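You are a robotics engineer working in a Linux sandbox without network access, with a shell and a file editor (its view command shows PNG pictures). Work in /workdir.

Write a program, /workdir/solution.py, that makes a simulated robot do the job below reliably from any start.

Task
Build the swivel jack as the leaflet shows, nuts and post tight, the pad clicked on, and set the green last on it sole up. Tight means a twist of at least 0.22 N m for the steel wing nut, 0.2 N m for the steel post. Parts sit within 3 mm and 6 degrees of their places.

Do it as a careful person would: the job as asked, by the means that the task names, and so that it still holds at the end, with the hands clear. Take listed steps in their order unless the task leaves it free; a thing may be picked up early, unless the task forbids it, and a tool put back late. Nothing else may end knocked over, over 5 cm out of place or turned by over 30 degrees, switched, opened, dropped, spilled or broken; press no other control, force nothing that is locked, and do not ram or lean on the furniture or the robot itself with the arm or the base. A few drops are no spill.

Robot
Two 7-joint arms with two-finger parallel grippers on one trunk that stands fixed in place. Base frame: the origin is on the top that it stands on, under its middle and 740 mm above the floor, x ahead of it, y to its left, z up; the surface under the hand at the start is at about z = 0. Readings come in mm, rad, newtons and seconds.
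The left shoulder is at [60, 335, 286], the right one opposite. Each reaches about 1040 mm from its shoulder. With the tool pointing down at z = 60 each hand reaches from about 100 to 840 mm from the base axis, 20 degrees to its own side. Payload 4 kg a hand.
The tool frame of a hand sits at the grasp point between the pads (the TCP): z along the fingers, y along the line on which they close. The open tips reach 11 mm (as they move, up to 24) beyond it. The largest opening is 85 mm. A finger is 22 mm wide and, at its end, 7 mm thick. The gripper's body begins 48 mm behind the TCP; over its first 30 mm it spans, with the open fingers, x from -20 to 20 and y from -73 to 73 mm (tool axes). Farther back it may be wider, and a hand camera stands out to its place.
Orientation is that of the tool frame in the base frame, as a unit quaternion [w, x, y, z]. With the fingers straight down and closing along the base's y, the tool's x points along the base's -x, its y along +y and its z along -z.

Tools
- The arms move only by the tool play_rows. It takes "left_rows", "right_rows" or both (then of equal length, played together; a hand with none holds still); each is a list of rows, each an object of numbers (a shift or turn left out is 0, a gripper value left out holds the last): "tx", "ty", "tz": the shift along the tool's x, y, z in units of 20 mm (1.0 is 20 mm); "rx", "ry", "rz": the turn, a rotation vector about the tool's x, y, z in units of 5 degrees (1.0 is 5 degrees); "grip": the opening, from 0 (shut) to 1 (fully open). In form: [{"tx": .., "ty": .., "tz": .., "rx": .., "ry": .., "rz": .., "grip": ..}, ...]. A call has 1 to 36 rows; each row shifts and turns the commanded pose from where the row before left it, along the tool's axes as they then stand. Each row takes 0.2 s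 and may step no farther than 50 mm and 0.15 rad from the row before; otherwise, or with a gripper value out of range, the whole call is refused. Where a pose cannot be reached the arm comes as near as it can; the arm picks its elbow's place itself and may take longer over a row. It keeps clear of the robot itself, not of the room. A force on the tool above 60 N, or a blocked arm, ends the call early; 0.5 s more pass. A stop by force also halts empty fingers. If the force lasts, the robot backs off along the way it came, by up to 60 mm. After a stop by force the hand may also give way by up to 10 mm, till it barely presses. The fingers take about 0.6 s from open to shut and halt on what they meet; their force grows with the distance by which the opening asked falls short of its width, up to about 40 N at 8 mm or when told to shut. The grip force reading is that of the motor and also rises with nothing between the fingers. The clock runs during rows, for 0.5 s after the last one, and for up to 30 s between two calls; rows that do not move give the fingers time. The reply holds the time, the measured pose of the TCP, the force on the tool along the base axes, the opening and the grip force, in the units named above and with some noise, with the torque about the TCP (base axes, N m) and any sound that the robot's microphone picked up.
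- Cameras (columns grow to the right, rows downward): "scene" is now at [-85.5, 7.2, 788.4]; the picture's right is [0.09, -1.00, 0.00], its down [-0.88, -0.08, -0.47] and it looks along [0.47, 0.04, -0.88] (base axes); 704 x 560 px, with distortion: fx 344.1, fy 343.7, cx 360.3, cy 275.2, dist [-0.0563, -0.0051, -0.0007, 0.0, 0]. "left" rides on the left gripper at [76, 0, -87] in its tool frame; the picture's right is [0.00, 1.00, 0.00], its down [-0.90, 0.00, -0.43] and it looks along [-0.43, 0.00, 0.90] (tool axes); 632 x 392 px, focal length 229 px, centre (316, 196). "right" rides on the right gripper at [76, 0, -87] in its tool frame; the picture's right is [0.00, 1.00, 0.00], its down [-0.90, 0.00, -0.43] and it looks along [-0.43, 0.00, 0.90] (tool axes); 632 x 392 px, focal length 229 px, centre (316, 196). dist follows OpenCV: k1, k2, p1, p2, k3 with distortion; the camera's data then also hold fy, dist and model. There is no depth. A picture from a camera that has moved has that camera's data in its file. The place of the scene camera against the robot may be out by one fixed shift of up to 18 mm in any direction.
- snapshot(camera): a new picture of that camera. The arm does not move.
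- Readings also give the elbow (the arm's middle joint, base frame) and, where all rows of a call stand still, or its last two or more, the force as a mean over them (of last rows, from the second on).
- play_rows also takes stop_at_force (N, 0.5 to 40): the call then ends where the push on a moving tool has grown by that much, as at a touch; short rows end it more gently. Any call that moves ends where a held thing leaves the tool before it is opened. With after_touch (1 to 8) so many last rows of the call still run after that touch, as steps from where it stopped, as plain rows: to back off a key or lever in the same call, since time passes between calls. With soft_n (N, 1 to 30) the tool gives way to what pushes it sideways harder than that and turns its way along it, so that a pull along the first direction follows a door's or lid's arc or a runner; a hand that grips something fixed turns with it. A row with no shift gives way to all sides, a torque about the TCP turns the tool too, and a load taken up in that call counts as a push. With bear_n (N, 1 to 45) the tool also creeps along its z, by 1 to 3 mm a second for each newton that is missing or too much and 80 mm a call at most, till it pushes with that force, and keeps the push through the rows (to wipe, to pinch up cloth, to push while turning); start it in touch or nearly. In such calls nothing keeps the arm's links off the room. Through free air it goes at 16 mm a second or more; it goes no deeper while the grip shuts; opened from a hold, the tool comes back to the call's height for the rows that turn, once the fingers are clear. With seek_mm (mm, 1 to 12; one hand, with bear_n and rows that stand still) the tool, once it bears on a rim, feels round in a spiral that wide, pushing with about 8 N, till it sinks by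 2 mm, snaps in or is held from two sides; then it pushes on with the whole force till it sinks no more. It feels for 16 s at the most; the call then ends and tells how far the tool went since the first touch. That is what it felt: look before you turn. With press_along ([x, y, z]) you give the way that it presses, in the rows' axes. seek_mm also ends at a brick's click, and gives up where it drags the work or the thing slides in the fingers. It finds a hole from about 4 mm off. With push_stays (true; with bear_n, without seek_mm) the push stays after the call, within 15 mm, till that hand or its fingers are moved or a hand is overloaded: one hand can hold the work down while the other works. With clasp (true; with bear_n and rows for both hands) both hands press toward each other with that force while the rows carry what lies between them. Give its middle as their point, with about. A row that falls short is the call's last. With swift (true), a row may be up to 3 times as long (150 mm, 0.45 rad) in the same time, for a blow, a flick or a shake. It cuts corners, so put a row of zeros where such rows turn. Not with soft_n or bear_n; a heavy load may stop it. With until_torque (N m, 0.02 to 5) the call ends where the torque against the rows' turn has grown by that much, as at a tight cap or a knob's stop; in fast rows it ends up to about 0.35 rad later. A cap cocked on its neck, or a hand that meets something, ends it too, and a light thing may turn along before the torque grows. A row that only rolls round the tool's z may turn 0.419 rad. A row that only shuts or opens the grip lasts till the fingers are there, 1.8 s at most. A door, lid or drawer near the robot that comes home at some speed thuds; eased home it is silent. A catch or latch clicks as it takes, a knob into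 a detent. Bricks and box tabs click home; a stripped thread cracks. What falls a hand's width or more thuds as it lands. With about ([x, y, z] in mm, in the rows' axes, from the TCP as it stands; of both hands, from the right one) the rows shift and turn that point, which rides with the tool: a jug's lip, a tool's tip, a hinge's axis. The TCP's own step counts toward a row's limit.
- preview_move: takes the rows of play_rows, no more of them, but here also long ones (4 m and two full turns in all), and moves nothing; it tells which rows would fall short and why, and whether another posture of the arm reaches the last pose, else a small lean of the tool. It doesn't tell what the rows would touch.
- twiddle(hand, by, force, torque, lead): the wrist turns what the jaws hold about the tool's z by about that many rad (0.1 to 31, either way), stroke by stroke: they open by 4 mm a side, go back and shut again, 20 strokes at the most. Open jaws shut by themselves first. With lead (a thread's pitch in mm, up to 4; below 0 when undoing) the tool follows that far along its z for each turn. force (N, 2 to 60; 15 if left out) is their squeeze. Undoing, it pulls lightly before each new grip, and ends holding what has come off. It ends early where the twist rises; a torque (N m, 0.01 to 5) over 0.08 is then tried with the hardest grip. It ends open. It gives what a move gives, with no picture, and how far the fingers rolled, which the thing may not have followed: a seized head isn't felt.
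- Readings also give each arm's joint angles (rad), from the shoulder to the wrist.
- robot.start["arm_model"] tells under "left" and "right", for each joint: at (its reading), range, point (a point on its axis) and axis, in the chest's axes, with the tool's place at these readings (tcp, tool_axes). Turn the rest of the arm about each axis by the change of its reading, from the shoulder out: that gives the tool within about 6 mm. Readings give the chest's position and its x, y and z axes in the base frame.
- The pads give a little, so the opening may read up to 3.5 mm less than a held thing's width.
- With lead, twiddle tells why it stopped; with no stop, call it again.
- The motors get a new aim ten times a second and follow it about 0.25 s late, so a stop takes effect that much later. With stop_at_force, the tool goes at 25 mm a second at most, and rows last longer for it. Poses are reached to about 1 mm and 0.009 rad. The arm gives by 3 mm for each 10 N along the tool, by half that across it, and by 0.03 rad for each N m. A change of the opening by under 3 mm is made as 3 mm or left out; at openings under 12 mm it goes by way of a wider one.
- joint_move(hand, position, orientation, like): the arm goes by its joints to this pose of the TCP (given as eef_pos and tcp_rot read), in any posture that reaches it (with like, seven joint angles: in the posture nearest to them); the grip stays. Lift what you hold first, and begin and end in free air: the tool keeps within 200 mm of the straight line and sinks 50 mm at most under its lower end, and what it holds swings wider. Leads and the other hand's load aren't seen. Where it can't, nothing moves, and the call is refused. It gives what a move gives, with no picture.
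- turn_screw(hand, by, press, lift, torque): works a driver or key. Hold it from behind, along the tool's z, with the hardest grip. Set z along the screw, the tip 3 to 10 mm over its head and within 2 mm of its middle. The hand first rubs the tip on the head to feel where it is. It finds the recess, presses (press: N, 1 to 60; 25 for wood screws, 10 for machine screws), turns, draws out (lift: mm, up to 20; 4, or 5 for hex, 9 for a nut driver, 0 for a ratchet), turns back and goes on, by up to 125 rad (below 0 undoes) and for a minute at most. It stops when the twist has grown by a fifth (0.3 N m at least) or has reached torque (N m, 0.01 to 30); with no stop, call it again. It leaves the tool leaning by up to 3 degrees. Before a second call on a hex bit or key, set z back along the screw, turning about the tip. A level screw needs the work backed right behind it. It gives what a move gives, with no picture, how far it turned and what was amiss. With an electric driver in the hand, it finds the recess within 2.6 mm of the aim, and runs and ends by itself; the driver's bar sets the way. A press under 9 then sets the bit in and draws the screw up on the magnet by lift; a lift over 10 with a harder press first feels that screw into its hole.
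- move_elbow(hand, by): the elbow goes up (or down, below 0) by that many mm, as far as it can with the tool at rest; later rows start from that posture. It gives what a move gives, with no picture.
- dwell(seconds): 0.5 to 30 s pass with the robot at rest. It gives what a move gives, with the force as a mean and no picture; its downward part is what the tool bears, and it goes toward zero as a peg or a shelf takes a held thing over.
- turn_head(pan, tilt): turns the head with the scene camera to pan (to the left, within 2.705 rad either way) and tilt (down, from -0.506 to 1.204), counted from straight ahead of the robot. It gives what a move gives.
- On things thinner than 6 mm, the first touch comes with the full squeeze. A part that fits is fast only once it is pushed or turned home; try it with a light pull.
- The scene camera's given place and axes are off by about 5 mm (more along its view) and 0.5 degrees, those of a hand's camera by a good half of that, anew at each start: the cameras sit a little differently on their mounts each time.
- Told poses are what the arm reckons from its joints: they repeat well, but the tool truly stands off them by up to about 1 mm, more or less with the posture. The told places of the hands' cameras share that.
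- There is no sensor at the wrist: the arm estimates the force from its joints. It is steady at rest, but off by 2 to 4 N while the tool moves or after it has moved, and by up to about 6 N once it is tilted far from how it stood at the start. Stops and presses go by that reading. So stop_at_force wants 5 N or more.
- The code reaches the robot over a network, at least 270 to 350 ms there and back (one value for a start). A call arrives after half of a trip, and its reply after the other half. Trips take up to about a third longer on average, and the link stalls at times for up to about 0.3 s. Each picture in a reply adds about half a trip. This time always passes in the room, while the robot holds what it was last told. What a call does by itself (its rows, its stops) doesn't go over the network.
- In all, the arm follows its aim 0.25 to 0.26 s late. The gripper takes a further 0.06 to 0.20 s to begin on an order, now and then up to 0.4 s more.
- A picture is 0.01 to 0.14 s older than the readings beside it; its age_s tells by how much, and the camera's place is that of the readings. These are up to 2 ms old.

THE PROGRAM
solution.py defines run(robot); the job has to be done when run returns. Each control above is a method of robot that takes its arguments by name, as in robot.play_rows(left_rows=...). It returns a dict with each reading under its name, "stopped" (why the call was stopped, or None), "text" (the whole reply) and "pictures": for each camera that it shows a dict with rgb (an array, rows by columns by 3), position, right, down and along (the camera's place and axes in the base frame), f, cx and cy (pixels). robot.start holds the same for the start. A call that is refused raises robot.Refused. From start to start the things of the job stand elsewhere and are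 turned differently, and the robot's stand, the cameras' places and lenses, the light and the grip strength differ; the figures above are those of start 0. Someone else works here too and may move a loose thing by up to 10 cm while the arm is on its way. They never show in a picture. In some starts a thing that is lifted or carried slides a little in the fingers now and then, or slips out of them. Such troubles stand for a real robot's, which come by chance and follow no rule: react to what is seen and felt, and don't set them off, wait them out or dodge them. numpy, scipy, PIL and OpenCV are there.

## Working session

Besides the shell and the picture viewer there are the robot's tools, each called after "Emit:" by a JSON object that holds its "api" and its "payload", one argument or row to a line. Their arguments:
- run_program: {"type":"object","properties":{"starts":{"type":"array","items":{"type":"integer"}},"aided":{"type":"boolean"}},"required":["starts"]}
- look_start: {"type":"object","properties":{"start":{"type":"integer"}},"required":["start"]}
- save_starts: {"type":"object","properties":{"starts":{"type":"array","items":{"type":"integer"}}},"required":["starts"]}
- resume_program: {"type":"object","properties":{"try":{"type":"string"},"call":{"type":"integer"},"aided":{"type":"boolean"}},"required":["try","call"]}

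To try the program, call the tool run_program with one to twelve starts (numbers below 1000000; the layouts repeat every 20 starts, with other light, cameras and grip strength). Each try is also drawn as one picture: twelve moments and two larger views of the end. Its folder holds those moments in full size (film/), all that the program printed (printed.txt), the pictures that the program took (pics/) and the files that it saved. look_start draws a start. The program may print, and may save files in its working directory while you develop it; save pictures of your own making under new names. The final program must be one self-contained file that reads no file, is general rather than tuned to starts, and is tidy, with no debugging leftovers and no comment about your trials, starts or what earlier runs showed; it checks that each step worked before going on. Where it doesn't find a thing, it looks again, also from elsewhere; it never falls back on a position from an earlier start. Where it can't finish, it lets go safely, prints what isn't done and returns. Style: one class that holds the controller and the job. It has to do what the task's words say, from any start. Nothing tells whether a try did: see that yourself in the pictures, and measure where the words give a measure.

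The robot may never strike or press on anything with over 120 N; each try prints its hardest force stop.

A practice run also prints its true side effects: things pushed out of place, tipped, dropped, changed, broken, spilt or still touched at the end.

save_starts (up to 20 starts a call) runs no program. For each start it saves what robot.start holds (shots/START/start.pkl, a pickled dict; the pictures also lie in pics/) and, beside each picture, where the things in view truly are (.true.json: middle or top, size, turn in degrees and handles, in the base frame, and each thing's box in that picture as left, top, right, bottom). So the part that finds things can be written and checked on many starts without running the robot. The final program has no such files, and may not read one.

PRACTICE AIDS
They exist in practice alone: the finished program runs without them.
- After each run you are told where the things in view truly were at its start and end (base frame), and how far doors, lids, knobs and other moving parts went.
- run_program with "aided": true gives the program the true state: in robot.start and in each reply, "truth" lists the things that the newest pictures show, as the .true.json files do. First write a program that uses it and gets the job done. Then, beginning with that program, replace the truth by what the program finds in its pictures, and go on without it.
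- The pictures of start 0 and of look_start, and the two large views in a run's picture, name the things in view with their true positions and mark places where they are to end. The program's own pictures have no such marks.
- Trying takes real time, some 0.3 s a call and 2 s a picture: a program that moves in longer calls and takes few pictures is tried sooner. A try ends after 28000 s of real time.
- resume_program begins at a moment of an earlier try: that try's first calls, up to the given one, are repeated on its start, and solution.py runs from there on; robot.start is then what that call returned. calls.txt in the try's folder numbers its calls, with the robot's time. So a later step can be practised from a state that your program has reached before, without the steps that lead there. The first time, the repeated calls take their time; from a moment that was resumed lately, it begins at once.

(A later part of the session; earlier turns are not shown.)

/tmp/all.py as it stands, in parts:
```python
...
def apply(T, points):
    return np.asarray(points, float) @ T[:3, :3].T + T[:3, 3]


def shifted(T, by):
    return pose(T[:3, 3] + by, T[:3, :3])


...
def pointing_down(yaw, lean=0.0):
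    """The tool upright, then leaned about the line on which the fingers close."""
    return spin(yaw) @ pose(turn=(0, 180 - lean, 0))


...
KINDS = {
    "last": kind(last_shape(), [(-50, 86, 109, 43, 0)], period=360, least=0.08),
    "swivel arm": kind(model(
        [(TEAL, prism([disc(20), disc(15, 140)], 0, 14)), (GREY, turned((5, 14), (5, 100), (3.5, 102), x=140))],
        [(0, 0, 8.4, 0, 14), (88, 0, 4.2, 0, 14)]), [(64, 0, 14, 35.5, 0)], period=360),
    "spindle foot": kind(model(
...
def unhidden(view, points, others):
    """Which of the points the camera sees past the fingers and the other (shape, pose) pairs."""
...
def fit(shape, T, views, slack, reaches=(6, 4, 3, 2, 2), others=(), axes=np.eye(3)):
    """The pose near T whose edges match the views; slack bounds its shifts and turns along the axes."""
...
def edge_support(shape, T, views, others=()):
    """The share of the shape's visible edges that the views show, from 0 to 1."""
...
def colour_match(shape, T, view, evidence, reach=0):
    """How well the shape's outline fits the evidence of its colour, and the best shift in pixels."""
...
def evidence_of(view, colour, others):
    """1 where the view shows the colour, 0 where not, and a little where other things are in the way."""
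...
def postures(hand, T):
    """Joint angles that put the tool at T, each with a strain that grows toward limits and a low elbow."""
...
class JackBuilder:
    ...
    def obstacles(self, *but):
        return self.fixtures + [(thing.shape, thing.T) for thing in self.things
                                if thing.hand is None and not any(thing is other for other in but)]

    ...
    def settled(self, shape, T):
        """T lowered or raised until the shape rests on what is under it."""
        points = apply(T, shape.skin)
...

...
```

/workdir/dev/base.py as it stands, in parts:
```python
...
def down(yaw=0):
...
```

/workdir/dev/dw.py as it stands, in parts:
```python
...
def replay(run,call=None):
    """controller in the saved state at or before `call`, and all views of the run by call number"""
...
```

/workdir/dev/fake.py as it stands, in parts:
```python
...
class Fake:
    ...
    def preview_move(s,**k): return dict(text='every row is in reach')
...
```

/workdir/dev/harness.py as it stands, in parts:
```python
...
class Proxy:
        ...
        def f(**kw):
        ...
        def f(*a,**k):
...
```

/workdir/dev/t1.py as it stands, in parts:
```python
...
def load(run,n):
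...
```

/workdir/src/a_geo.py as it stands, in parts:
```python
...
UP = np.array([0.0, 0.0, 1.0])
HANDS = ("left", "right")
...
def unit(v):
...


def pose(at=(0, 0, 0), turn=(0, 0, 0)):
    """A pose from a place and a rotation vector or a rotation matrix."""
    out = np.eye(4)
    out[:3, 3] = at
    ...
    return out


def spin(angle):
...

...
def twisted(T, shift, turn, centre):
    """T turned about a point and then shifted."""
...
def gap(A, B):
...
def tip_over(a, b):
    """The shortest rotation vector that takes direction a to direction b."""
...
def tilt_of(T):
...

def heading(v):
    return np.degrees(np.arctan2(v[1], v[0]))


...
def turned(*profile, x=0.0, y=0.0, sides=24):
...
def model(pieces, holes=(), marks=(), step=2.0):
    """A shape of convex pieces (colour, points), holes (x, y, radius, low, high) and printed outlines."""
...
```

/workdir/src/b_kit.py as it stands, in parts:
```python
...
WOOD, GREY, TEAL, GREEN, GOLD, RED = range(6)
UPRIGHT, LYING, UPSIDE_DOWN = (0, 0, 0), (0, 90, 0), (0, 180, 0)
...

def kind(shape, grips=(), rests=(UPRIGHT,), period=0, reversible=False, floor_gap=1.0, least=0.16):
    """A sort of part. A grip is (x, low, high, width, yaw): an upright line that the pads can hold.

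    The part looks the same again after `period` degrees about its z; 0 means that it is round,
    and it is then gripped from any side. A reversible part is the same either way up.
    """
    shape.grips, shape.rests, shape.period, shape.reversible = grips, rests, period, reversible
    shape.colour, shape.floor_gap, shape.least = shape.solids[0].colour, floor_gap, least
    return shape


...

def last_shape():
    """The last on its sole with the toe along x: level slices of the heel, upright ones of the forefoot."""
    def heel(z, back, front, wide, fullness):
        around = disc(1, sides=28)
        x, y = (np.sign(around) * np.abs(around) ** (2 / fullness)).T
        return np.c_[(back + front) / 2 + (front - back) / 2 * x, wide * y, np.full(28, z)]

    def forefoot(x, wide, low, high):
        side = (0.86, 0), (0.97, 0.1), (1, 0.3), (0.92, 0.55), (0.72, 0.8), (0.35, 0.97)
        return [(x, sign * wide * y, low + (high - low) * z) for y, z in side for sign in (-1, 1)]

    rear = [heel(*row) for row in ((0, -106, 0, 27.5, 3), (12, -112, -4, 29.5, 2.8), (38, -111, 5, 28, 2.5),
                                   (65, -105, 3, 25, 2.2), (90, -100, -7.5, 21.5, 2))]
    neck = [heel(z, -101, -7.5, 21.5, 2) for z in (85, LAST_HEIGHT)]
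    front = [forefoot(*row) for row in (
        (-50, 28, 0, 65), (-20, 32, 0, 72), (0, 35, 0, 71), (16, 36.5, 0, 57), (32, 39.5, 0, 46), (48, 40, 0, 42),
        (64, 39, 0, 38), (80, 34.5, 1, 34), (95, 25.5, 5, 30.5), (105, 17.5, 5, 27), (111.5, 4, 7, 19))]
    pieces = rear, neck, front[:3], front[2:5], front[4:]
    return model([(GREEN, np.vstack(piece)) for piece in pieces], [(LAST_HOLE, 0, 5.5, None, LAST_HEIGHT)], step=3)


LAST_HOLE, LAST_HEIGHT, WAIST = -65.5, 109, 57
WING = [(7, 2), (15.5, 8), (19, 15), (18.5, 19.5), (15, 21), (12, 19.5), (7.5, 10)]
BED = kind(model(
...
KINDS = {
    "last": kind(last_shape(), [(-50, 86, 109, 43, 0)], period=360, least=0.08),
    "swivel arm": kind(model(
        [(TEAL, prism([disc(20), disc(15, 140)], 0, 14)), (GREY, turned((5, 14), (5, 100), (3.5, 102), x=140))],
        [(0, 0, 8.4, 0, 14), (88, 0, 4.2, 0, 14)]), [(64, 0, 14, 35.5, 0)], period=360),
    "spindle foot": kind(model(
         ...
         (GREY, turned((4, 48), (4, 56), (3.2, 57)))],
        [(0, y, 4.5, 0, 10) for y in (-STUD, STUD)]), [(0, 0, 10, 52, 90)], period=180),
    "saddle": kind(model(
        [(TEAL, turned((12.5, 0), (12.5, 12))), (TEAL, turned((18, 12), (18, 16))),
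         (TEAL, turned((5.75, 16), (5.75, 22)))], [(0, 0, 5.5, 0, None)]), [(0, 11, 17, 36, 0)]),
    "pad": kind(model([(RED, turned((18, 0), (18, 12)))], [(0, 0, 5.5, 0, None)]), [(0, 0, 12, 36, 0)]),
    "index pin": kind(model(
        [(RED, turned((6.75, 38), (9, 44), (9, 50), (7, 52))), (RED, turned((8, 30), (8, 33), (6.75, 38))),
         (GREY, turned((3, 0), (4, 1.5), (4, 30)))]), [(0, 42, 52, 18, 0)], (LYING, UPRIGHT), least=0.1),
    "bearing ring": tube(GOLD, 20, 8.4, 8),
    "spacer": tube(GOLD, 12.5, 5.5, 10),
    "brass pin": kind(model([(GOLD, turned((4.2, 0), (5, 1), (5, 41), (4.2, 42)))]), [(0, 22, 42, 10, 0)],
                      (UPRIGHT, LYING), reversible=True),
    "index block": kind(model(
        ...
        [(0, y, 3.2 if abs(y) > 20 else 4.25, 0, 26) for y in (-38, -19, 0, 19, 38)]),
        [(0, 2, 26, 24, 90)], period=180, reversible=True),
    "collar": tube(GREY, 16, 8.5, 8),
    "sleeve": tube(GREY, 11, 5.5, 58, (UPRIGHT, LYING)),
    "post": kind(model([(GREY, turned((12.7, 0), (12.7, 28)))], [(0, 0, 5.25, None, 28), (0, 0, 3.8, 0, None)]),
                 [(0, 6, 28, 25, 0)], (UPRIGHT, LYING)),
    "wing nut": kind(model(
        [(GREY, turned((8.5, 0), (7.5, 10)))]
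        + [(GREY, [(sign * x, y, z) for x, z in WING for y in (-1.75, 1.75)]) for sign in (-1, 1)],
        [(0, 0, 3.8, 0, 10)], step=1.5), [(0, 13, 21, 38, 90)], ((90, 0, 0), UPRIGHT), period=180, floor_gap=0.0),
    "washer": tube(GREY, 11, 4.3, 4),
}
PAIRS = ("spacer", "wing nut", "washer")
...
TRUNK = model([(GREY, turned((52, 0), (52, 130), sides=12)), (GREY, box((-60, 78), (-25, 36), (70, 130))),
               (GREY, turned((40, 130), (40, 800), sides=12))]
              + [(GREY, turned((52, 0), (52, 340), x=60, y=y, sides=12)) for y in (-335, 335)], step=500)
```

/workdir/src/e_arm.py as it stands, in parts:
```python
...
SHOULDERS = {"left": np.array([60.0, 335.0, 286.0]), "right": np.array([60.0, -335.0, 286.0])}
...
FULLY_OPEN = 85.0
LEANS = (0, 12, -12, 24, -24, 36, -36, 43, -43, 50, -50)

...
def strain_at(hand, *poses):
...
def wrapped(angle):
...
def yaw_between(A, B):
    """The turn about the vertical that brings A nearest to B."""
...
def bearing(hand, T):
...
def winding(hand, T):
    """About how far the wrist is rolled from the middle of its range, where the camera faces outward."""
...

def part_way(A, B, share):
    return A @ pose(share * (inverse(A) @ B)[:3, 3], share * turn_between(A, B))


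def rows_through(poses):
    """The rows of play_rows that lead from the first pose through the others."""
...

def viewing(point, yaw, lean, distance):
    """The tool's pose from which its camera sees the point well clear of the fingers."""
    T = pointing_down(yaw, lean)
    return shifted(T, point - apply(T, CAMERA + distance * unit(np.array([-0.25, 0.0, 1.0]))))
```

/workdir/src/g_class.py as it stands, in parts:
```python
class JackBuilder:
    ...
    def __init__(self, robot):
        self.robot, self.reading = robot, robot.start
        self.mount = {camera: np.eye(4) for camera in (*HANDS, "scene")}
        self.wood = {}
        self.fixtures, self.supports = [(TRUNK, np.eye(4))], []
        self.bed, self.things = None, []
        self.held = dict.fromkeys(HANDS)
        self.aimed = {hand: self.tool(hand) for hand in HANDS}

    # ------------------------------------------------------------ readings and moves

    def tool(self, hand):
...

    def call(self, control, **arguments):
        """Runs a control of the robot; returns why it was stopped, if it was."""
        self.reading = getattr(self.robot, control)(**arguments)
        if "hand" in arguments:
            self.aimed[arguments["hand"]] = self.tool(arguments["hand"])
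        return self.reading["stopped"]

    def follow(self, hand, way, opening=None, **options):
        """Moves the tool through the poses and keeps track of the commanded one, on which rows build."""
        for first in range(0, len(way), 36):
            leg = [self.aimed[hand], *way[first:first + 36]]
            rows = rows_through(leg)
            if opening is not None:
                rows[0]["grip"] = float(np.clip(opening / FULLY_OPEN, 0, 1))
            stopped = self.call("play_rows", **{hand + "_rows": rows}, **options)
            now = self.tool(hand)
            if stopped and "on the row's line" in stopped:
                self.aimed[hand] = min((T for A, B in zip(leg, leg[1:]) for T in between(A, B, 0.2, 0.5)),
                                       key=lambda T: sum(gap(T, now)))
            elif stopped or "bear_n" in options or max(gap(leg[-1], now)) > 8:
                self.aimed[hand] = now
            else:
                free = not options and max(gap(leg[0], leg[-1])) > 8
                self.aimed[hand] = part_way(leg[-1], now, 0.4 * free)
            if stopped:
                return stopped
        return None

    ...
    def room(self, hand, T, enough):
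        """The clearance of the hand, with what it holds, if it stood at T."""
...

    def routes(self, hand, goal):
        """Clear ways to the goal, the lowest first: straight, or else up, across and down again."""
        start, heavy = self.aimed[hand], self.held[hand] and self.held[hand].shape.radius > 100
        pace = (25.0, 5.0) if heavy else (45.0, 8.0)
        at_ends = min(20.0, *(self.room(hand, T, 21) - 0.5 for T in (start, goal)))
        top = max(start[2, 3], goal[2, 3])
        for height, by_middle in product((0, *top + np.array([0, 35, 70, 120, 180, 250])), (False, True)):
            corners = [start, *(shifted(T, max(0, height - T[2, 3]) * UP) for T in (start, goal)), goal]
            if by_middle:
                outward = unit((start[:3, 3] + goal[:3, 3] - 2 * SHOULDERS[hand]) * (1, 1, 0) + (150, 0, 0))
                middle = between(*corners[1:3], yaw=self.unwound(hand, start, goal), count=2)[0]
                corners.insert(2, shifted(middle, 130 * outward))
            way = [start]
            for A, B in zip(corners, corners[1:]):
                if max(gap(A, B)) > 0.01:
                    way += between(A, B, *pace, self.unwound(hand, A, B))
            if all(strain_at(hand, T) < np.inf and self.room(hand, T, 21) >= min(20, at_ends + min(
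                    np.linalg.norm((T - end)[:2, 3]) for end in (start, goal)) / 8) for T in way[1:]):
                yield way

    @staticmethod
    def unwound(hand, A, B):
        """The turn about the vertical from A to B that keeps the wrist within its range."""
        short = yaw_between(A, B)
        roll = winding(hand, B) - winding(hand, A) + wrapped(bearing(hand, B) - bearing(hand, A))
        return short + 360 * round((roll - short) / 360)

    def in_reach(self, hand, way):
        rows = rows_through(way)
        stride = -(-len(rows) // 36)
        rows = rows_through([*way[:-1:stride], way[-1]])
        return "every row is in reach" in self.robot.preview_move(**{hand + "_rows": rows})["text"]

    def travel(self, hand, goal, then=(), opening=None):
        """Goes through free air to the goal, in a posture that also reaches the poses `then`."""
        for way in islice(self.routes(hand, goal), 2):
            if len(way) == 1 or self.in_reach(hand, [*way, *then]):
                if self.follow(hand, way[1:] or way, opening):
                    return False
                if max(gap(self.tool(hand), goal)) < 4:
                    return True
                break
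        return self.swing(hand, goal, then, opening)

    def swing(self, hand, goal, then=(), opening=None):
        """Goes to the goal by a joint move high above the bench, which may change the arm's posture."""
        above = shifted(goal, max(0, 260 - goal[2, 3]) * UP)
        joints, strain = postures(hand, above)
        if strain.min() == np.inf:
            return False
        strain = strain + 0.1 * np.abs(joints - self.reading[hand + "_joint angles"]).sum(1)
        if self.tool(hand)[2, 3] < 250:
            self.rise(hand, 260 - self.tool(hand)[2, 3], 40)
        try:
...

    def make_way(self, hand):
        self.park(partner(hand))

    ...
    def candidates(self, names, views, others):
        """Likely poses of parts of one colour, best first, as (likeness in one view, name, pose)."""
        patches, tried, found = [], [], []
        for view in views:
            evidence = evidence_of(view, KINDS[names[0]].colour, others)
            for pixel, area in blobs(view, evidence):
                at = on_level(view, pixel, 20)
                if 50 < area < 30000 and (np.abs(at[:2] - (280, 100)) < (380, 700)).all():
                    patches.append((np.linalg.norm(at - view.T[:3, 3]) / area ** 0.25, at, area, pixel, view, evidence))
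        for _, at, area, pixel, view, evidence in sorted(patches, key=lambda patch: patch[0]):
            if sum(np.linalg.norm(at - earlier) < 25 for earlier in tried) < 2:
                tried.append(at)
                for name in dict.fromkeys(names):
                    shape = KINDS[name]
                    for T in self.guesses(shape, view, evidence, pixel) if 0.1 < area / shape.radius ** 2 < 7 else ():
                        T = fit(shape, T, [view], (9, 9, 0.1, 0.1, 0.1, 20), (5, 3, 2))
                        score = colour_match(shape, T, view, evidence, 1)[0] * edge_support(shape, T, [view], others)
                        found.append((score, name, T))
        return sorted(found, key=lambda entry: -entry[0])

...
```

View /workdir/view/a.png

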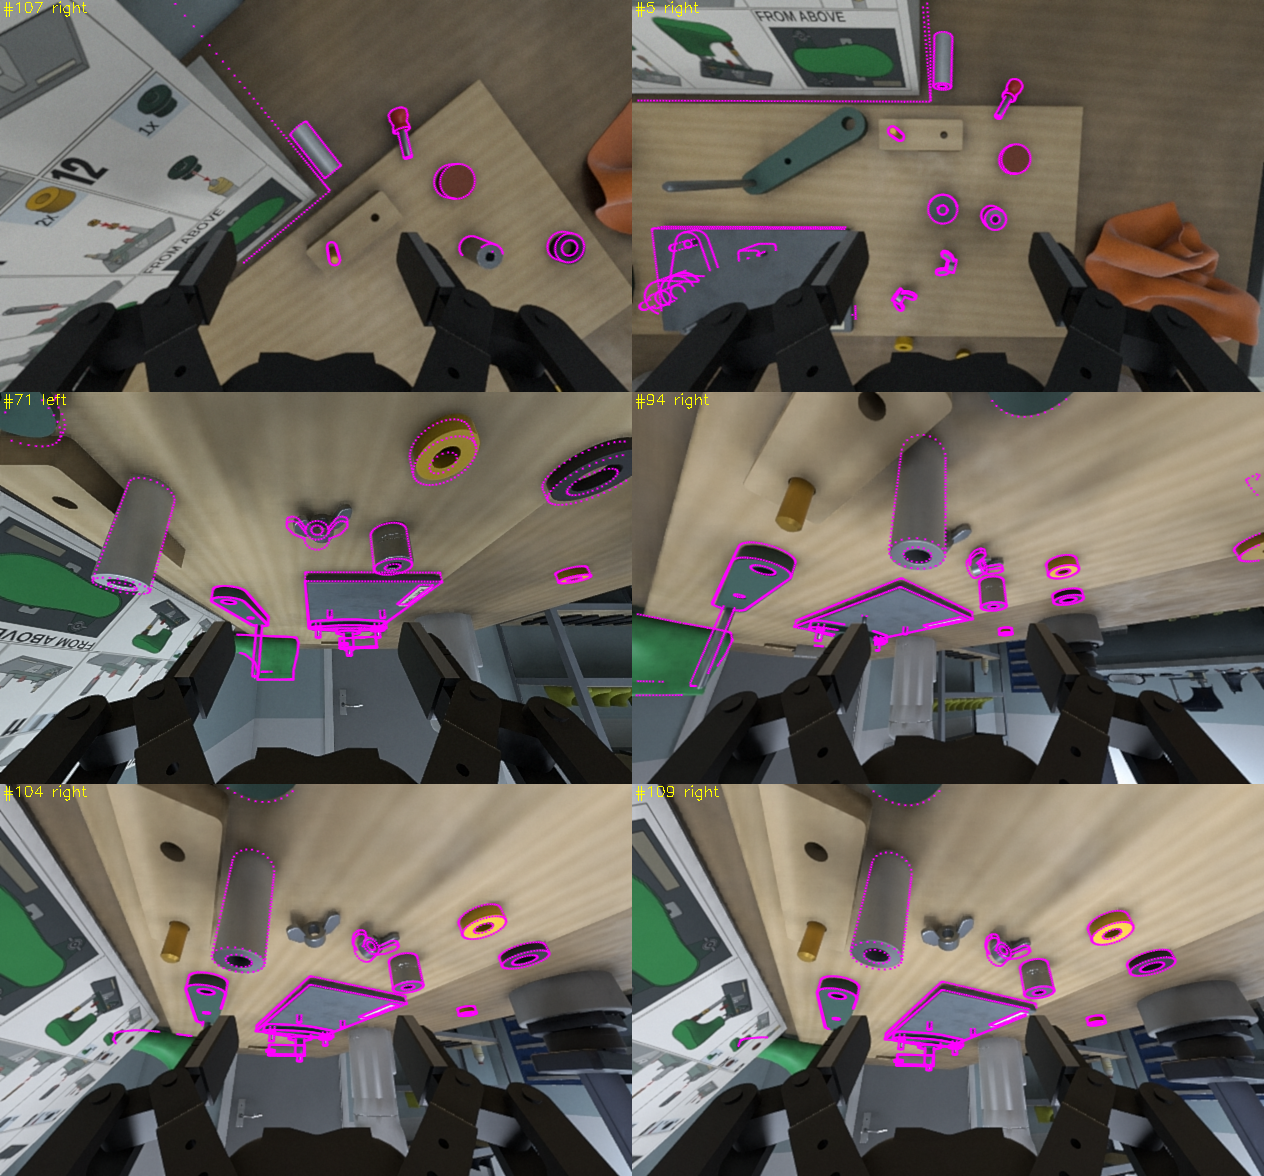

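```bash
cd /workdir && awk '/^#[0-9]+ /{n=substr($1,2)+0} n>=107 && n<=120' runs/012_start0/log.txt | cut -c1-330; cat dev/fake.py dev/t9.py dev/t10.py
```

```text
#107 t214 c0  left_rows=14 stop_at_force=9 p[385.7, 5.2, 41.2] F[2.2, 0.6, 0.6] M[-0.1, 0.28, 0.15] w56.4 g0.1 q[1.4, 0.9, 0.9, 1.8, 2.2, -0.9, -1.4] 
#108 t216 c0  left_rows=1 p[385.5, 5.1, 41.6] F[2.0, 0.4, 1.1] M[-0.06, 0.29, 0.15] w38.0 g39.4 q[1.4, 0.9, 0.9, 1.8, 2.2, -0.9, -1.4] 
#109 t218 c0  left_rows=3 p[385.7, 4.8, 81.8] F[0.8, 1.4, 0.3] M[-0.16, 0.25, 0.21] w38.0 g39.8 q[1.4, 0.8, 1.0, 1.8, 2.3, -1.0, -1.5] 
    take <wing nut [385.6   5.2  12.1   0.   -0.   -7.5] s0.30> <plan left c1.5 at[385.6   5.2  41.9] lean0 slant0 open56> -> True 
#110 c0.1 preview_move {'left_rows': 21} left hand would fall short: row 19, 20, 21 (row 19: joint 6, 7 at its end (1 is at the shoulder); short by 6.0 mm and 0.14 rad; another posture of the arm reaches the last pose)
#111 c0.0 preview_move {'left_rows': 21} left hand would fall short: row 17, 18, 19, 20, 21 (row 17: joint 6, 7 at its end (1 is at the shoulder); short by 7.0 mm and 0.052 rad; another posture of the arm reaches the last pose)
#112 t221 c0  left_rows=5 p[385.9, 4.9, 258.9] F[1.5, 0.3, -0.4] M[-0.01, 0.27, 0.05] w38.0 g40.1 q[1.5, 0.6, 1.2, 1.5, 2.6, -1.4, -1.7] 
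REFUSED joint_move it found no way there; nothing moved
    swing left [302.4 132.8 116.7 155.8  90.2   0. ] [[302.4 132.8  64.7 155.8  90.2   0. ]] None -> False 
    aim left . [302.4 132.9  35.6  -0.    0.  150.2] -> None 
#114 c0.0 preview_move {'left_rows': 21} left hand would fall short: row 19, 20, 21 (row 19: joint 6, 7 at its end (1 is at the shoulder); short by 9.0 mm and 0.14 rad; another posture of the arm reaches the last pose)
#115 c0.0 preview_move {'left_rows': 21} left hand would fall short: row 17, 18, 19, 20, 21 (row 17: joint 6, 7 at its end (1 is at the shoulder); short by 7.0 mm and 0.052 rad; another posture of the arm reaches the last pose)
REFUSED joint_move it found no way there; nothing moved
    swing left [302.4 132.8 116.7 155.8  90.2   0. ] [[302.4 132.8  64.7 155.8  90.2   0. ]] None -> False 
    aim left . [302.4 132.9  35.6  -0.    0.  150.2] -> None 
#117 c0.0 preview_move {'left_rows': 21} left hand would fall short: row 19, 20, 21 (row 19: joint 6, 7 at its end (1 is at the shoulder); short by 9.0 mm and 0.14 rad; another posture of the arm reaches the last pose)
#118 c0.0 preview_move {'left_rows': 21} left hand would fall short: row 17, 18, 19, 20, 21 (row 17: joint 6, 7 at its end (1 is at the shoulder); short by 7.0 mm and 0.052 rad; another posture of the arm reaches the last pose)
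REFUSED joint_move it found no way there; nothing moved
    swing left [302.4 132.8 116.7 155.8  90.2   0. ] [[302.4 132.8  64.7 155.8  90.2   0. ]] None -> False 
    aim left . [302.4 132.9  35.6  -0.    0.  150.2] -> None 
import sys,os,pickle,glob
os.makedirs('/tmp/fk',exist_ok=True); os.chdir('/tmp/fk')
exec(compile(open('/workdir/solution.py').read(),'/workdir/solution.py','exec'))
class Fake:
    class Refused(Exception): pass
    def __init__(s,n):
        s.start=pickle.load(open(f'/workdir/shots/{n}/start.pkl','rb')); s.r={k:v for k,v in s.start.items() if k!='pictures'}; s.r['text']=''; s.r['stopped']=None
        s.T={h:pose(s.r[h+'_eef_pos'],Rotation.from_quat(np.roll(s.r[h+'_tcp_rot'],-1)).as_matrix()) for h in HANDS}
    def out(s):
        for h in HANDS: s.r[h+'_eef_pos']=s.T[h][:3,3].round(1).tolist(); s.r[h+'_tcp_rot']=np.roll(Rotation.from_matrix(s.T[h][:3,:3]).as_quat(),1).tolist()
        return dict(s.r)
    def play_rows(s,**k):
        for h in HANDS:
            for r in k.get(h+'_rows',()):
                d=np.array([r.get(a,0) for a in ('tx','ty','tz','rx','ry','rz')]); assert np.linalg.norm(d[:3])<=2.5 and (np.linalg.norm(d[3:])<=1.718 or abs(d[5])<4.8 and np.abs(d[3:5]).max()<1e-3),d
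                s.T[h]=s.T[h]@pose(d[:3]*20,d[3:]*5); s.r['time_s']+=.2
                if 'grip' in r: s.r[h+'_gripper_width']=r['grip']*85 or (JJ.held[h].width if JJ.held[h] else s.w)
        s.r['time_s']+=.85; return s.out()
    def preview_move(s,**k): return dict(text='every row is in reach')
    def snapshot(s,camera): return dict(pictures=s.start['pictures'],text='')
    def joint_move(s,hand,position,orientation,like): s.T[hand]=pose(position,Rotation.from_quat(np.roll(orientation,-1)).as_matrix()); return s.out()
    def __getattr__(s,n): return lambda **k: s.out()
fit=lambda shape,T,*a,**k:T
edge_support=lambda *a,**k:.5
def survey(J):
    global JJ; JJ=J; restore(J,pickle.load(open(STATE,'rb'))); print('missing',J.missing())
JackBuilder.survey=survey; JackBuilder.review=lambda *a:None
_take=JackBuilder.take
def take(J,t,p): J.robot.r.w=p.width; r=_take(J,t,p); J.robot.r.w=57; return r
JackBuilder.take=take
STATE=sys.argv[1]
for n in map(int,sys.argv[2:]): print('layout',n); run(Fake(n)); os.system(f'cp log.txt log{n}.txt; grep -E "=====|FAILED|Error|^end|swing" log.txt')
__name__='x'
exec(open('/workdir/dev/t4.py').read()); exec(open('dev/harness.py').read())
st=pickle.load(open('shots/0/start.pkl','rb')); J=JackBuilder(Record(start=st)); restore(J,pickle.load(open('runs/010_start0/state_61.pkl','rb')))
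J.things=[t for t in J.things if t.built]
rng=np.random.default_rng(1)
for name,rest in (('wing nut',(90,0,0)),('index pin',LYING),('sleeve',LYING)):
    sh=KINDS[name]; res=[]; t0=time.time()
    for k in range(16):
        while 1:
            p=rng.uniform((30,-390,0),(530,0,0)); T=J.settled(sh,pose(p)@spin(rng.uniform(0,360))@pose(turn=rest)@pose(-sh.middle))
            if clearance(sh,shifted(T,UP*2),J.obstacles(),3)>1.5: break
        th=Record(name=name,shape=sh,T=T,hand=None,built=False); J.things.append(th)
        places=J.resting_places(th)
        if name!='wing nut': places[0]=J.place_on(J.bed,INDEX,0,20,30) if name=='index pin' else J.place_on(J.bed,70,0,50,88)
        print(name,p[:2].round(),round(heading(T[:3,2])),len(list(J.grips(th,places[0]))),[brief(next(J.plans(th,pl),None)) for pl in places]); J.things.pop()
    print(time.time()-t0)
exec(open('/workdir/dev/dw.py').read())
J,V=replay('010_start0'); V=list(V.values())[:10]
for h in HANDS:
    r=calibrate(BED,truebed(0),[v for v in V if v.hand==h]); J.mount[h]=r.mount
J.set_out(r.T); J.spot(J.missing(),V); print(J.missing(),compare(J,0))
for t in J.things: print(brief(t))
st=pickle.load(open('runs/010_start0/state_22.pkl','rb')); st.update(state_of(J)); 
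T=pose((484,-180,0)); 
if 'index pin' in J.missing(): J.things.append(Record(name='index pin',shape=KINDS['index pin'],T=T,score=.3,hand=None,built=False))
pickle.dump(state_of(J),open('/tmp/state0.pkl','wb'))
sheet([overlay(v,[(KINDS['index pin'],T)],300,pad=2) for v in near(V,T[:3,3]+30*UP,4,500)],4)
```

```bash
cd /workdir && python3 - <<'EOF'
import pickle
R=pickle.load(open('runs/012_start4/replies.pkl','rb'))
print(R[323].keys()); print(R[323]['text'])
R=pickle.load(open('runs/012_start3/replies.pkl','rb'))
print(R[67]['text'], R[67]['stopped'])
EOF
cat > dev/t16.py <<'EOF'
exec(open('/workdir/dev/dw.py').read())
for hand,side in (('left',1),('right',-1)):
  for lean in (0,30,40,50,-40):
    T=shifted(pointing_down(180+33*side,lean),(400,560*side,290)); j,s=postures(hand,T); k=s.argmin(); print(hand,lean,T[:3,2].round(2).tolist(),j[k].round(2).tolist(),s[k].round(2))
EOF
python3 dev/t16.py; grep -ho "q\[[^]]*\]" runs/012_start[1348]/log.txt | tr -d 'q[] ' | python3 -c "
import sys,numpy as np
a=np.array([[float(x) for x in l.split(',')] for l in sys.stdin]); print(np.percentile(a,[0,2,25,50,75,98,100],axis=0).round(1))"
```

```text
dict_keys(['stopped', 'text', 'time_s', 'left_eef_pos', 'left_tcp_rot', 'left_wrist_force', 'left_mean force', 'left_moment', 'left_gripper_width', 'left_grasp_force', 'left_joint angles', 'left_elbow', 'right_eef_pos', 'right_tcp_rot', 'right_wrist_force', 'right_mean force', 'right_moment', 'right_gripper_width', 'right_grasp_force', 'right_joint angles', 'right_elbow', "right joints allow a turn about the tool's z of", 'chest position', 'chest axes', 'head pan, tilt', 'heard', 'pictures', 'kw', 'name'])
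time_s: 524.1
left_eef_pos: [399.3, 558.8, 289.5]
left_tcp_rot: [-0.002, 0.985, 0.173, 0.001]
left_wrist_force: [-0.2, -1.4, 1.3]
left_mean force: [-0.06, -1.46, 1.34]
left_moment: [0.14, -0.08, 0.08]
left_gripper_width: 85.3
left_grasp_force: 0.0
left_joint angles: [-1.014, 0.312, -0.567, 1.597, 0.176, 1.281, 0.072]
left_elbow: [121.1, 440.9, 687.0]
right_eef_pos: [252.9, 91.2, 179.5]
right_tcp_rot: [0.002, 0.991, -0.132, 0.0]
right_wrist_force: [-1.7, -8.7, 22.3]
right_mean force: [-1.63, -7.3, 21.16]
right_moment: [-0.19, 0.18, 0.03]
right_gripper_width: 36.0
right_grasp_force: 42.1
right_joint angles: [1.051, 0.497, -0.131, 1.639, 0.073, 1.012, -1.47]
right_elbow: [163.9, -159.1, 655.9]
right joints allow a turn about the tool's z of: [2.269, -5.411]
chest position: [-0.1, 0.1, 285.8]
chest axes: [[1.0, 0.0, 0.0002], [0.0, 1.0, 0.0001], [-0.0002, -0.0001, 1.0]]
head pan, tilt: [0.326, 1.126]
heard: snap
time_s: 237.6
left_eef_pos: [301.2, 183.5, 96.5]
left_tcp_rot: [-0.005, -0.463, 0.886, -0.001]
left_wrist_force: [0.7, -1.6, -0.7]
left_mean force: [0.69, -1.63, -0.65]
left_moment: [0.12, 0.03, 0.09]
left_gripper_width: 38.8
left_grasp_force: 0.2
left_joint angles: [-0.12, 0.48, -0.853, 2.304, 0.634, 0.607, 0.962]
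left_elbow: [248.1, 360.0, 660.9]
right_eef_pos: [400.0, -558.5, 289.7]
right_tcp_rot: [0.001, 0.985, -0.173, 0.002]
right_wrist_force: [-0.1, 0.1, 0.0]
right_mean force: [-0.14, 0.15, 0.03]
right_moment: [-0.39, 0.1, -0.09]
right_gripper_width: 85.1
right_grasp_force: 0.1
right_joint angles: [-0.716, 0.269, -0.159, 1.606, 0.044, 1.267, 0.201]
right_elbow: [140.0, -407.0, 692.0]
chest position: [-0.1, -0.2, 285.8]
chest axes: [[1.0, 0.0, 0.0], [0.0, 1.0, 0.0], [0.0, 0.0, 1.0]]
head pan, tilt: [0.176, 0.948]
fingers rolled: 11.921
strokes: 7
stopped: the twist at the wrist rose to the torque asked for the twist at the wrist rose to the torque asked for
left 0 [-0.0, -0.0, -1.0] [-0.58, 0.26, 0.0, 1.61, 0.0, 1.27, 0.01] 0.0
left 30 [-0.42, -0.27, -0.87] [-0.58, 0.65, 0.0, 1.12, 0.0, 1.89, 0.01] 1.31
left 40 [-0.54, -0.35, -0.77] [-1.0, 1.02, -1.24, 0.97, 0.56, 2.24, -0.62] inf
left 50 [-0.64, -0.42, -0.64] [-0.92, 1.11, -1.17, 0.82, 0.52, 2.4, -0.61] inf
left -40 [0.54, 0.35, -0.77] [-0.59, -0.12, 0.0, 2.29, -0.04, 0.28, 0.05] 0.0
right 0 [-0.0, 0.0, -1.0] [-0.58, 0.26, -0.0, 1.61, -0.0, 1.27, 0.01] 0.0
right 30 [-0.42, 0.27, -0.87] [-0.58, 0.65, -0.0, 1.12, 0.0, 1.89, 0.01] 1.31
right 40 [-0.54, 0.35, -0.77] [-0.17, 1.02, 1.24, 0.97, -0.55, 2.24, 0.63] inf
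right 50 [-0.64, 0.42, -0.64] [-0.25, 1.11, 1.17, 0.82, -0.51, 2.4, 0.63] inf
right -40 [0.54, -0.35, -0.77] [-0.59, -0.12, -0.0, 2.29, -0.04, 0.28, 0.05] 0.0
[[-3.1 -1.  -2.5  0.8 -1.5 -0.5 -2.8]
 [-2.7 -0.7 -1.8  1.2 -1.   0.3 -2.4]
 [-0.6  0.3 -0.7  1.6 -0.1  0.7 -1.5]
 [ 0.4  0.5 -0.2  2.   0.1  0.8 -0.5]
 [ 1.   0.7  0.2  2.3  0.3  1.1  0.4]
 [ 1.8  1.   0.8  2.5  0.7  1.5  2.2]
 [ 2.   1.1  1.8  2.5  0.8  1.8  2.9]]
```

```bash
cd /workdir && cp -r src /tmp/src_012 && python3 - <<'EOF'
import re
def sub(f,a,b,n=1):
    s=open(f).read(); assert s.count(a)>=1,(f,a); assert n!=1 or s.count(a)==1,(f,a,s.count(a)); open(f,'w').write(s.replace(a,b))
def between(f,a,b,new):
    s=open(f).read(); i=s.index(a); j=s.index(b,i) if b else len(s); open(f,'w').write(s[:i]+new+s[j:])

K='src/b_kit.py'
between(K,'def kind(','def last_shape','''def across(low, high, width, x=0, yaw=None, depth=None):
    """A hold on an upright line of a part: from any side, or with the jaws closing along y turned by yaw."""
    return Record(frame=pose((x, 0, (low + high) / 2), (0, 0, yaw or 0)), length=high - low, width=width,
                  step=15 if yaw is None else 180, depth=depth or min(15, (high - low) / 2 + 6))


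def end_to_end(radius, height):
    """A hold on both ends of a round part that lies with its x downward."""
    return Record(frame=pose((0, 0, height / 2), (0, -90, 0)), length=1.4 * radius, width=height, step=180, depth=radius)


def kind(shape, holds=(), rests=(UPRIGHT,), period=0, reversible=False, floor_gap=1.0, least=0.16):
    """A sort of part, with the ways in which it can be held and in which it rests on a flat floor.

    The part looks the same again after `period` degrees about its z; 0 means that it is round.
    A reversible part is the same either way up. `least` is the likeness at which it counts as seen.
    """
    shape.holds, shape.rests, shape.period, shape.reversible = holds, rests, period, reversible
    shape.colour, shape.floor_gap, shape.least = shape.solids[0].colour, floor_gap, least
    return shape


def tube(colour, outer, inner, height):
    shape = model([(colour, turned((outer, 0), (outer, height)))], [(0, 0, inner, 0, height)])
    long = height > 2 * outer
    return kind(shape, [across(0, height, 2 * outer)] + long * [end_to_end(outer, height)],
                (UPRIGHT,) + long * (LYING,), reversible=True)


''')
sub(K,'WING = [(7, 2), (15.5, 8), (19, 15), (18.5, 19.5), (15, 21), (12, 19.5), (7.5, 10)]',
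 'WING = [(7, 2.4), (11.3, 2.4), (18, 10.4), (19, 17.5), (16.4, 20.7), (11.5, 20.5), (7, 11.7)]\nON_HUB, ON_WINGS = (90, 0, 0), ((89.1, -14.9, 14.9), (89.1, 14.9, -14.9))')
sub(K,'[(-50, 86, 109, 43, 0)]','[across(86, 109, 45.5, -48, 0)]')
sub(K,'heel(z, -101, -7.5, 21.5, 2)','heel(z, -101, -7.5, 22.3, 2)')
sub(K,'(90, -100, -7.5, 21.5, 2)','(90, -100, -7.5, 22.3, 2)')
sub(K,'[(64, 0, 14, 35.5, 0)]','[across(0, 14, 35.5, 64, 0)]')
sub(K,'[(0, 0, 10, 52, 90)]','[across(0, 10, 52, 0, 90)]')
sub(K,'[(0, 11, 17, 36, 0)]','[across(11, 17, 36)]')
sub(K,'[(0, 0, 12, 36, 0)]','[across(0, 12, 36)]')
sub(K,'(4, 30)))]), [(0, 42, 52, 18, 0)], (LYING, UPRIGHT), least=0.1)','(4, 30)))]),\n        [across(42, 52, 18), end_to_end(6, 52)], (LYING, UPRIGHT), least=0.1)')
sub(K,'''(4.2, 42)))]), [(0, 22, 42, 10, 0)],
                      (UPRIGHT, LYING), reversible=True)''','''(4.2, 42)))]),
                      [across(22, 42, 10), end_to_end(5, 42)], (UPRIGHT, LYING), reversible=True)''')
sub(K,'[(0, 2, 26, 24, 90)]','[across(2, 26, 24, 0, 90)]')
sub(K,'tube(GREY, 11, 5.5, 58, (UPRIGHT, LYING))','tube(GREY, 11, 5.5, 58)')
sub(K,'[(0, 6, 28, 25, 0)], (UPRIGHT, LYING))','[across(6, 28, 25.4), end_to_end(12.7, 28)], (UPRIGHT, LYING))')
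between(K,'    "wing nut": kind','    "washer"','''    "wing nut": kind(model(
        [(GREY, turned((8.2, 0), (8.2, 9.8)))]
        + [(GREY, [(sign * x, y, z) for x, z in WING for y in (-1.8, 1.8)]) for sign in (-1, 1)],
        [(0, 0, 4.1, 0, 9.8)], step=1.5),
        [across(14, 21, 38, 0, 90, depth=4.5)], (*ON_WINGS, ON_HUB, UPRIGHT), period=180, floor_gap=0.0, least=0.2),
''')
sub(K,'turned((40, 130), (40, 800), sides=12)','turned((55, 130), (55, 800), sides=12)')

sub('src/a_geo.py','''def heading(v):''','''def slant_of(T):
    """How far the tool is from pointing straight down."""
    return 180 - tilt_of(T)


def heading(v):''')

E='src/e_arm.py'
sub(E,'LEANS = (0, 12, -12, 24, -24, 36, -36, 43, -43, 50, -50)','LEANS = [0] + [side * lean for lean in (12, 24, 36, 43, 50, 66, 78, 90, 102, 114, 130) for side in (1, -1)]')
sub(E,'def part_way(A, B, share):','''def unwound(hand, A, B):
    """The turn about the vertical from A to B that keeps the wrist within its range."""
    short = yaw_between(A, B)
    roll = winding(hand, B) - winding(hand, A) + wrapped(bearing(hand, B) - bearing(hand, A))
    return short + 360 * round((roll - short) / 360)


def upright(T):
    return twisted(T, 0, tip_over(T[:3, 2], -UP), T[:3, 3])


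def course(hand, start, goal, height=0.0, detour=0.0, pace=(45.0, 8.0)):
    """A way up to the height, across and down again. Far moves are made upright, so that the wrist can't flip."""
    high = [shifted(T, max(0, height - T[2, 3]) * UP) for T in (start, goal)]
    far, turn = gap(start, goal)
    level = [upright(T) if slant_of(T) > 25 and (far > 150 or turn > 30) else T for T in high]
    outward = unit((start[:3, 3] + goal[:3, 3] - 2 * SHOULDERS[hand]) * (1, 1, 0) + (150, 0, 0))
    middle = [shifted(between(*level, yaw=unwound(hand, *level), count=2)[0], detour * outward)] * (detour > 0)
    corners, way = [start, high[0], level[0], *middle, level[1], high[1], goal], [start]
    for A, B in zip(corners, corners[1:]):
        if max(gap(A, B)) > 0.01:
            way += between(A, B, *pace, unwound(hand, A, B))
    return way


def rolled(T, angle, step=23.0):
    """Poses that roll the tool about its own z, clockwise as seen from behind."""
    count = np.ceil(abs(angle) / step)
    return [T @ spin(angle * i / count) for i in np.arange(1, count + 1)]


def part_way(A, B, share):''')

G='src/g_class.py'
sub(G,'''        self.aimed = {hand: self.tool(hand) for hand in HANDS}
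''','''        self.aimed = {hand: self.tool(hand) for hand in HANDS}
        self.shunned, self.sounds = [], []
''')
between(G,'    def call(','    def follow','''    def call(self, control, **arguments):
        """Runs a control of the robot; returns why it was stopped or refused, if it was."""
        try:
            self.reading = getattr(self.robot, control)(**arguments)
        except self.robot.Refused as refusal:
            return f"refused: {refusal}"
        if "hand" in arguments:
            self.aimed[arguments["hand"]] = self.tool(arguments["hand"])
        self.sounds.append(str(self.reading.get("heard")))
        return self.reading["stopped"]

''')
between(G,'    def routes(','    def make_way','''    def routes(self, hand, goal):
        """Clear ways to the goal, the lowest first."""
        start, heavy = self.aimed[hand], self.held[hand] and self.held[hand].shape.radius > 100
        at_ends = min(20.0, *(self.room(hand, T, 21) - 0.5 for T in (start, goal)))
        heights = 0, *max(start[2, 3], goal[2, 3]) + np.array([0, 35, 70, 120, 180, 250])
        for height, detour in product(heights, (0, 130)):
            way = course(hand, start, goal, height, detour, (25.0, 5.0) if heavy else (45.0, 8.0))
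            if all(strain_at(hand, T) < np.inf and self.room(hand, T, 21) >= min(20, at_ends + min(
                    np.linalg.norm((T - end)[:2, 3]) for end in (start, goal)) / 8) for T in way[1:]):
                yield way

    def in_reach(self, hand, way):
        """Whether the arm, from its present posture, follows the whole way."""
        stride = -(-len(way) // 36)
        rows = rows_through([*way[:-1:stride], way[-1]])
        try:
            return "every row is in reach" in self.robot.preview_move(**{hand + "_rows": rows})["text"]
        except self.robot.Refused:
            return False

    def go(self, hand, goal, then=(), opening=None):
        for way in islice(self.routes(hand, goal), 3):
            if self.in_reach(hand, [*way, goal, *then]):
                return not self.follow(hand, way[1:] or way, opening) and max(gap(self.tool(hand), goal)) < 5
        return False

    def travel(self, hand, goal, then=(), opening=None):
        """Goes through free air to the goal, in a posture that also reaches the poses `then`."""
        joints = self.reading[hand + "_joint angles"]
        if joints[5] < 0 and abs(joints[4]) > 1.6:
            self.untwist(hand)
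        if self.go(hand, goal, then, opening):
            return True
        joints = self.reading[hand + "_joint angles"]
        return max(abs(joints[2]), abs(joints[4])) > 1.5 and self.untwist(hand) and self.go(hand, goal, then, opening)

    def untwist(self, hand):
        """Brings the arm back into its plain posture, by a joint move to a pose with a nearly straight wrist."""
        T = parked(hand) @ pose(turn=(0, 40, 0))
        joints, strain = postures(hand, T)
        return self.go(hand, parked(hand)) and not self.call(
            "joint_move", hand=hand, position=T[:3, 3].tolist(), like=joints[strain.argmin()].tolist(),
            orientation=np.roll(Rotation.from_matrix(T[:3, :3]).as_quat(), 1).tolist())

    def park(self, hand):
        return gap(self.tool(hand), parked(hand))[0] < 30 or self.travel(hand, parked(hand))

''')
sub(E,'''def viewing(''','''def parked(hand):
    side = 1 if hand == "left" else -1
    return shifted(pointing_down(180 + 33 * side), (400, 560 * side, 290))


def viewing(''')
sub(G,'(np.abs(at[:2] - (280, 100)) < (380, 700)).all()','(np.abs(at[:2] - (300, 110)) < (360, 640)).all()')
EOF
```

```text
(no output)
```

```bash
cd /workdir && cat > dev/t17.py <<'EOF'
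exec(open('/workdir/dev/dw.py').read())
rng=np.random.default_rng(0); pos=[];neg=[]
for n in (0,1,3,4,8):
    run=f'012_start{n}'; J,V=replay(run); fin=pickle.load(open(sorted(glob.glob(f'runs/{run}/state_*.pkl'),key=lambda f:int(f.split('_')[-1][:-4]))[-1],'rb'))
    used={t['name'] for t in fin['things'] if t['built']}|{'wing nut'}|({'index pin'} if n==8 else set())|({'spacer'} if n==4 else set())
    for c,v in list(V.items())[10:45]:
        for t in J.things[1:]:
            if t.name in used or np.linalg.norm(v.T[:3,3]-t.T[:3,3])>260: continue
            o=J.obstacles(t)
            for out,d in ((pos,np.zeros(3)),(neg,spin(rng.uniform(0,360))[:3,0]*rng.uniform(30,60))):
                T=t.T if out is pos else J.settled(t.shape,shifted(t.T,d))
                if unhidden(v,apply(T,t.shape.skin[::7]),o).mean()<.8: continue
                T=fit(t.shape,T,[v],(3,3,.5,1,1,5),(6,4,3,2),o)
                out.append((t.name,edge_support(t.shape,T,[v],o),colour_match(t.shape,T,v,evidence_of(v,t.shape.colour,o),1)[0],n,c))
for name in KINDS:
    for lab,L in (('pos',pos),('neg',neg)):
        a=np.array([x[1:3] for x in L if x[0]==name])
        if len(a): print(f'{name:13s}',lab,len(a),'edge',np.percentile(a[:,0],[0,10,50,90,100]).round(2).tolist(),'col',np.percentile(a[:,1],[0,10,50,90,100]).round(2).tolist())
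print([ (x[0],round(x[1],2),round(x[2],2),x[3],x[4]) for x in pos if x[1]*x[2]<.14])
EOF
time python3 dev/t17.py
```

```text
swivel arm    neg 4 edge [0.03, 0.04, 0.09, 0.17, 0.21] col [0.0, 0.0, 0.09, 0.38, 0.46]
saddle        pos 6 edge [0.34, 0.34, 0.35, 0.44, 0.53] col [0.81, 0.83, 0.89, 0.89, 0.89]
saddle        neg 8 edge [0.01, 0.02, 0.06, 0.12, 0.14] col [0.0, 0.0, 0.0, 0.03, 0.05]
pad           pos 2 edge [0.52, 0.52, 0.54, 0.56, 0.56] col [0.84, 0.84, 0.86, 0.89, 0.89]
pad           neg 3 edge [0.03, 0.03, 0.03, 0.09, 0.1] col [0.0, 0.0, 0.0, 0.0, 0.0]
index pin     pos 10 edge [0.28, 0.3, 0.31, 0.34, 0.46] col [0.88, 0.91, 0.93, 0.93, 0.95]
index pin     neg 10 edge [0.02, 0.02, 0.02, 0.08, 0.14] col [0.0, 0.0, 0.0, 0.0, 0.0]
spacer        pos 14 edge [0.48, 0.49, 0.57, 0.61, 0.65] col [0.8, 0.82, 0.9, 0.94, 0.95]
spacer        neg 11 edge [0.01, 0.01, 0.02, 0.05, 0.06] col [0.0, 0.0, 0.0, 0.0, 0.0]
brass pin     neg 11 edge [0.01, 0.02, 0.02, 0.11, 0.12] col [0.0, 0.0, 0.0, 0.0, 0.0]
index block   neg 1 edge [0.1, 0.1, 0.1, 0.1, 0.1] col [0.1, 0.1, 0.1, 0.1, 0.1]
collar        pos 1 edge [0.59, 0.59, 0.59, 0.59, 0.59] col [0.67, 0.67, 0.67, 0.67, 0.67]
collar        neg 1 edge [0.05, 0.05, 0.05, 0.05, 0.05] col [0.0, 0.0, 0.0, 0.0, 0.0]
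sleeve        pos 12 edge [0.39, 0.44, 0.48, 0.49, 0.52] col [0.04, 0.46, 0.84, 0.85, 0.86]
sleeve        neg 10 edge [0.02, 0.02, 0.07, 0.11, 0.13] col [0.0, 0.0, 0.0, 0.03, 0.06]
post          pos 7 edge [0.36, 0.36, 0.51, 0.53, 0.55] col [0.45, 0.45, 0.48, 0.62, 0.75]
post          neg 7 edge [0.03, 0.04, 0.07, 0.13, 0.13] col [0.0, 0.0, 0.0, 0.04, 0.05]
washer        pos 4 edge [0.46, 0.46, 0.53, 0.61, 0.61] col [0.83, 0.84, 0.9, 0.97, 0.98]
washer        neg 4 edge [0.01, 0.02, 0.04, 0.22, 0.29] col [0.0, 0.0, 0.0, 0.1, 0.14]
[('sleeve', np.float64(0.39), 0.04, 1, 71)]
real	0m5.931s
user	0m5.121s
sys	0m0.696s
```

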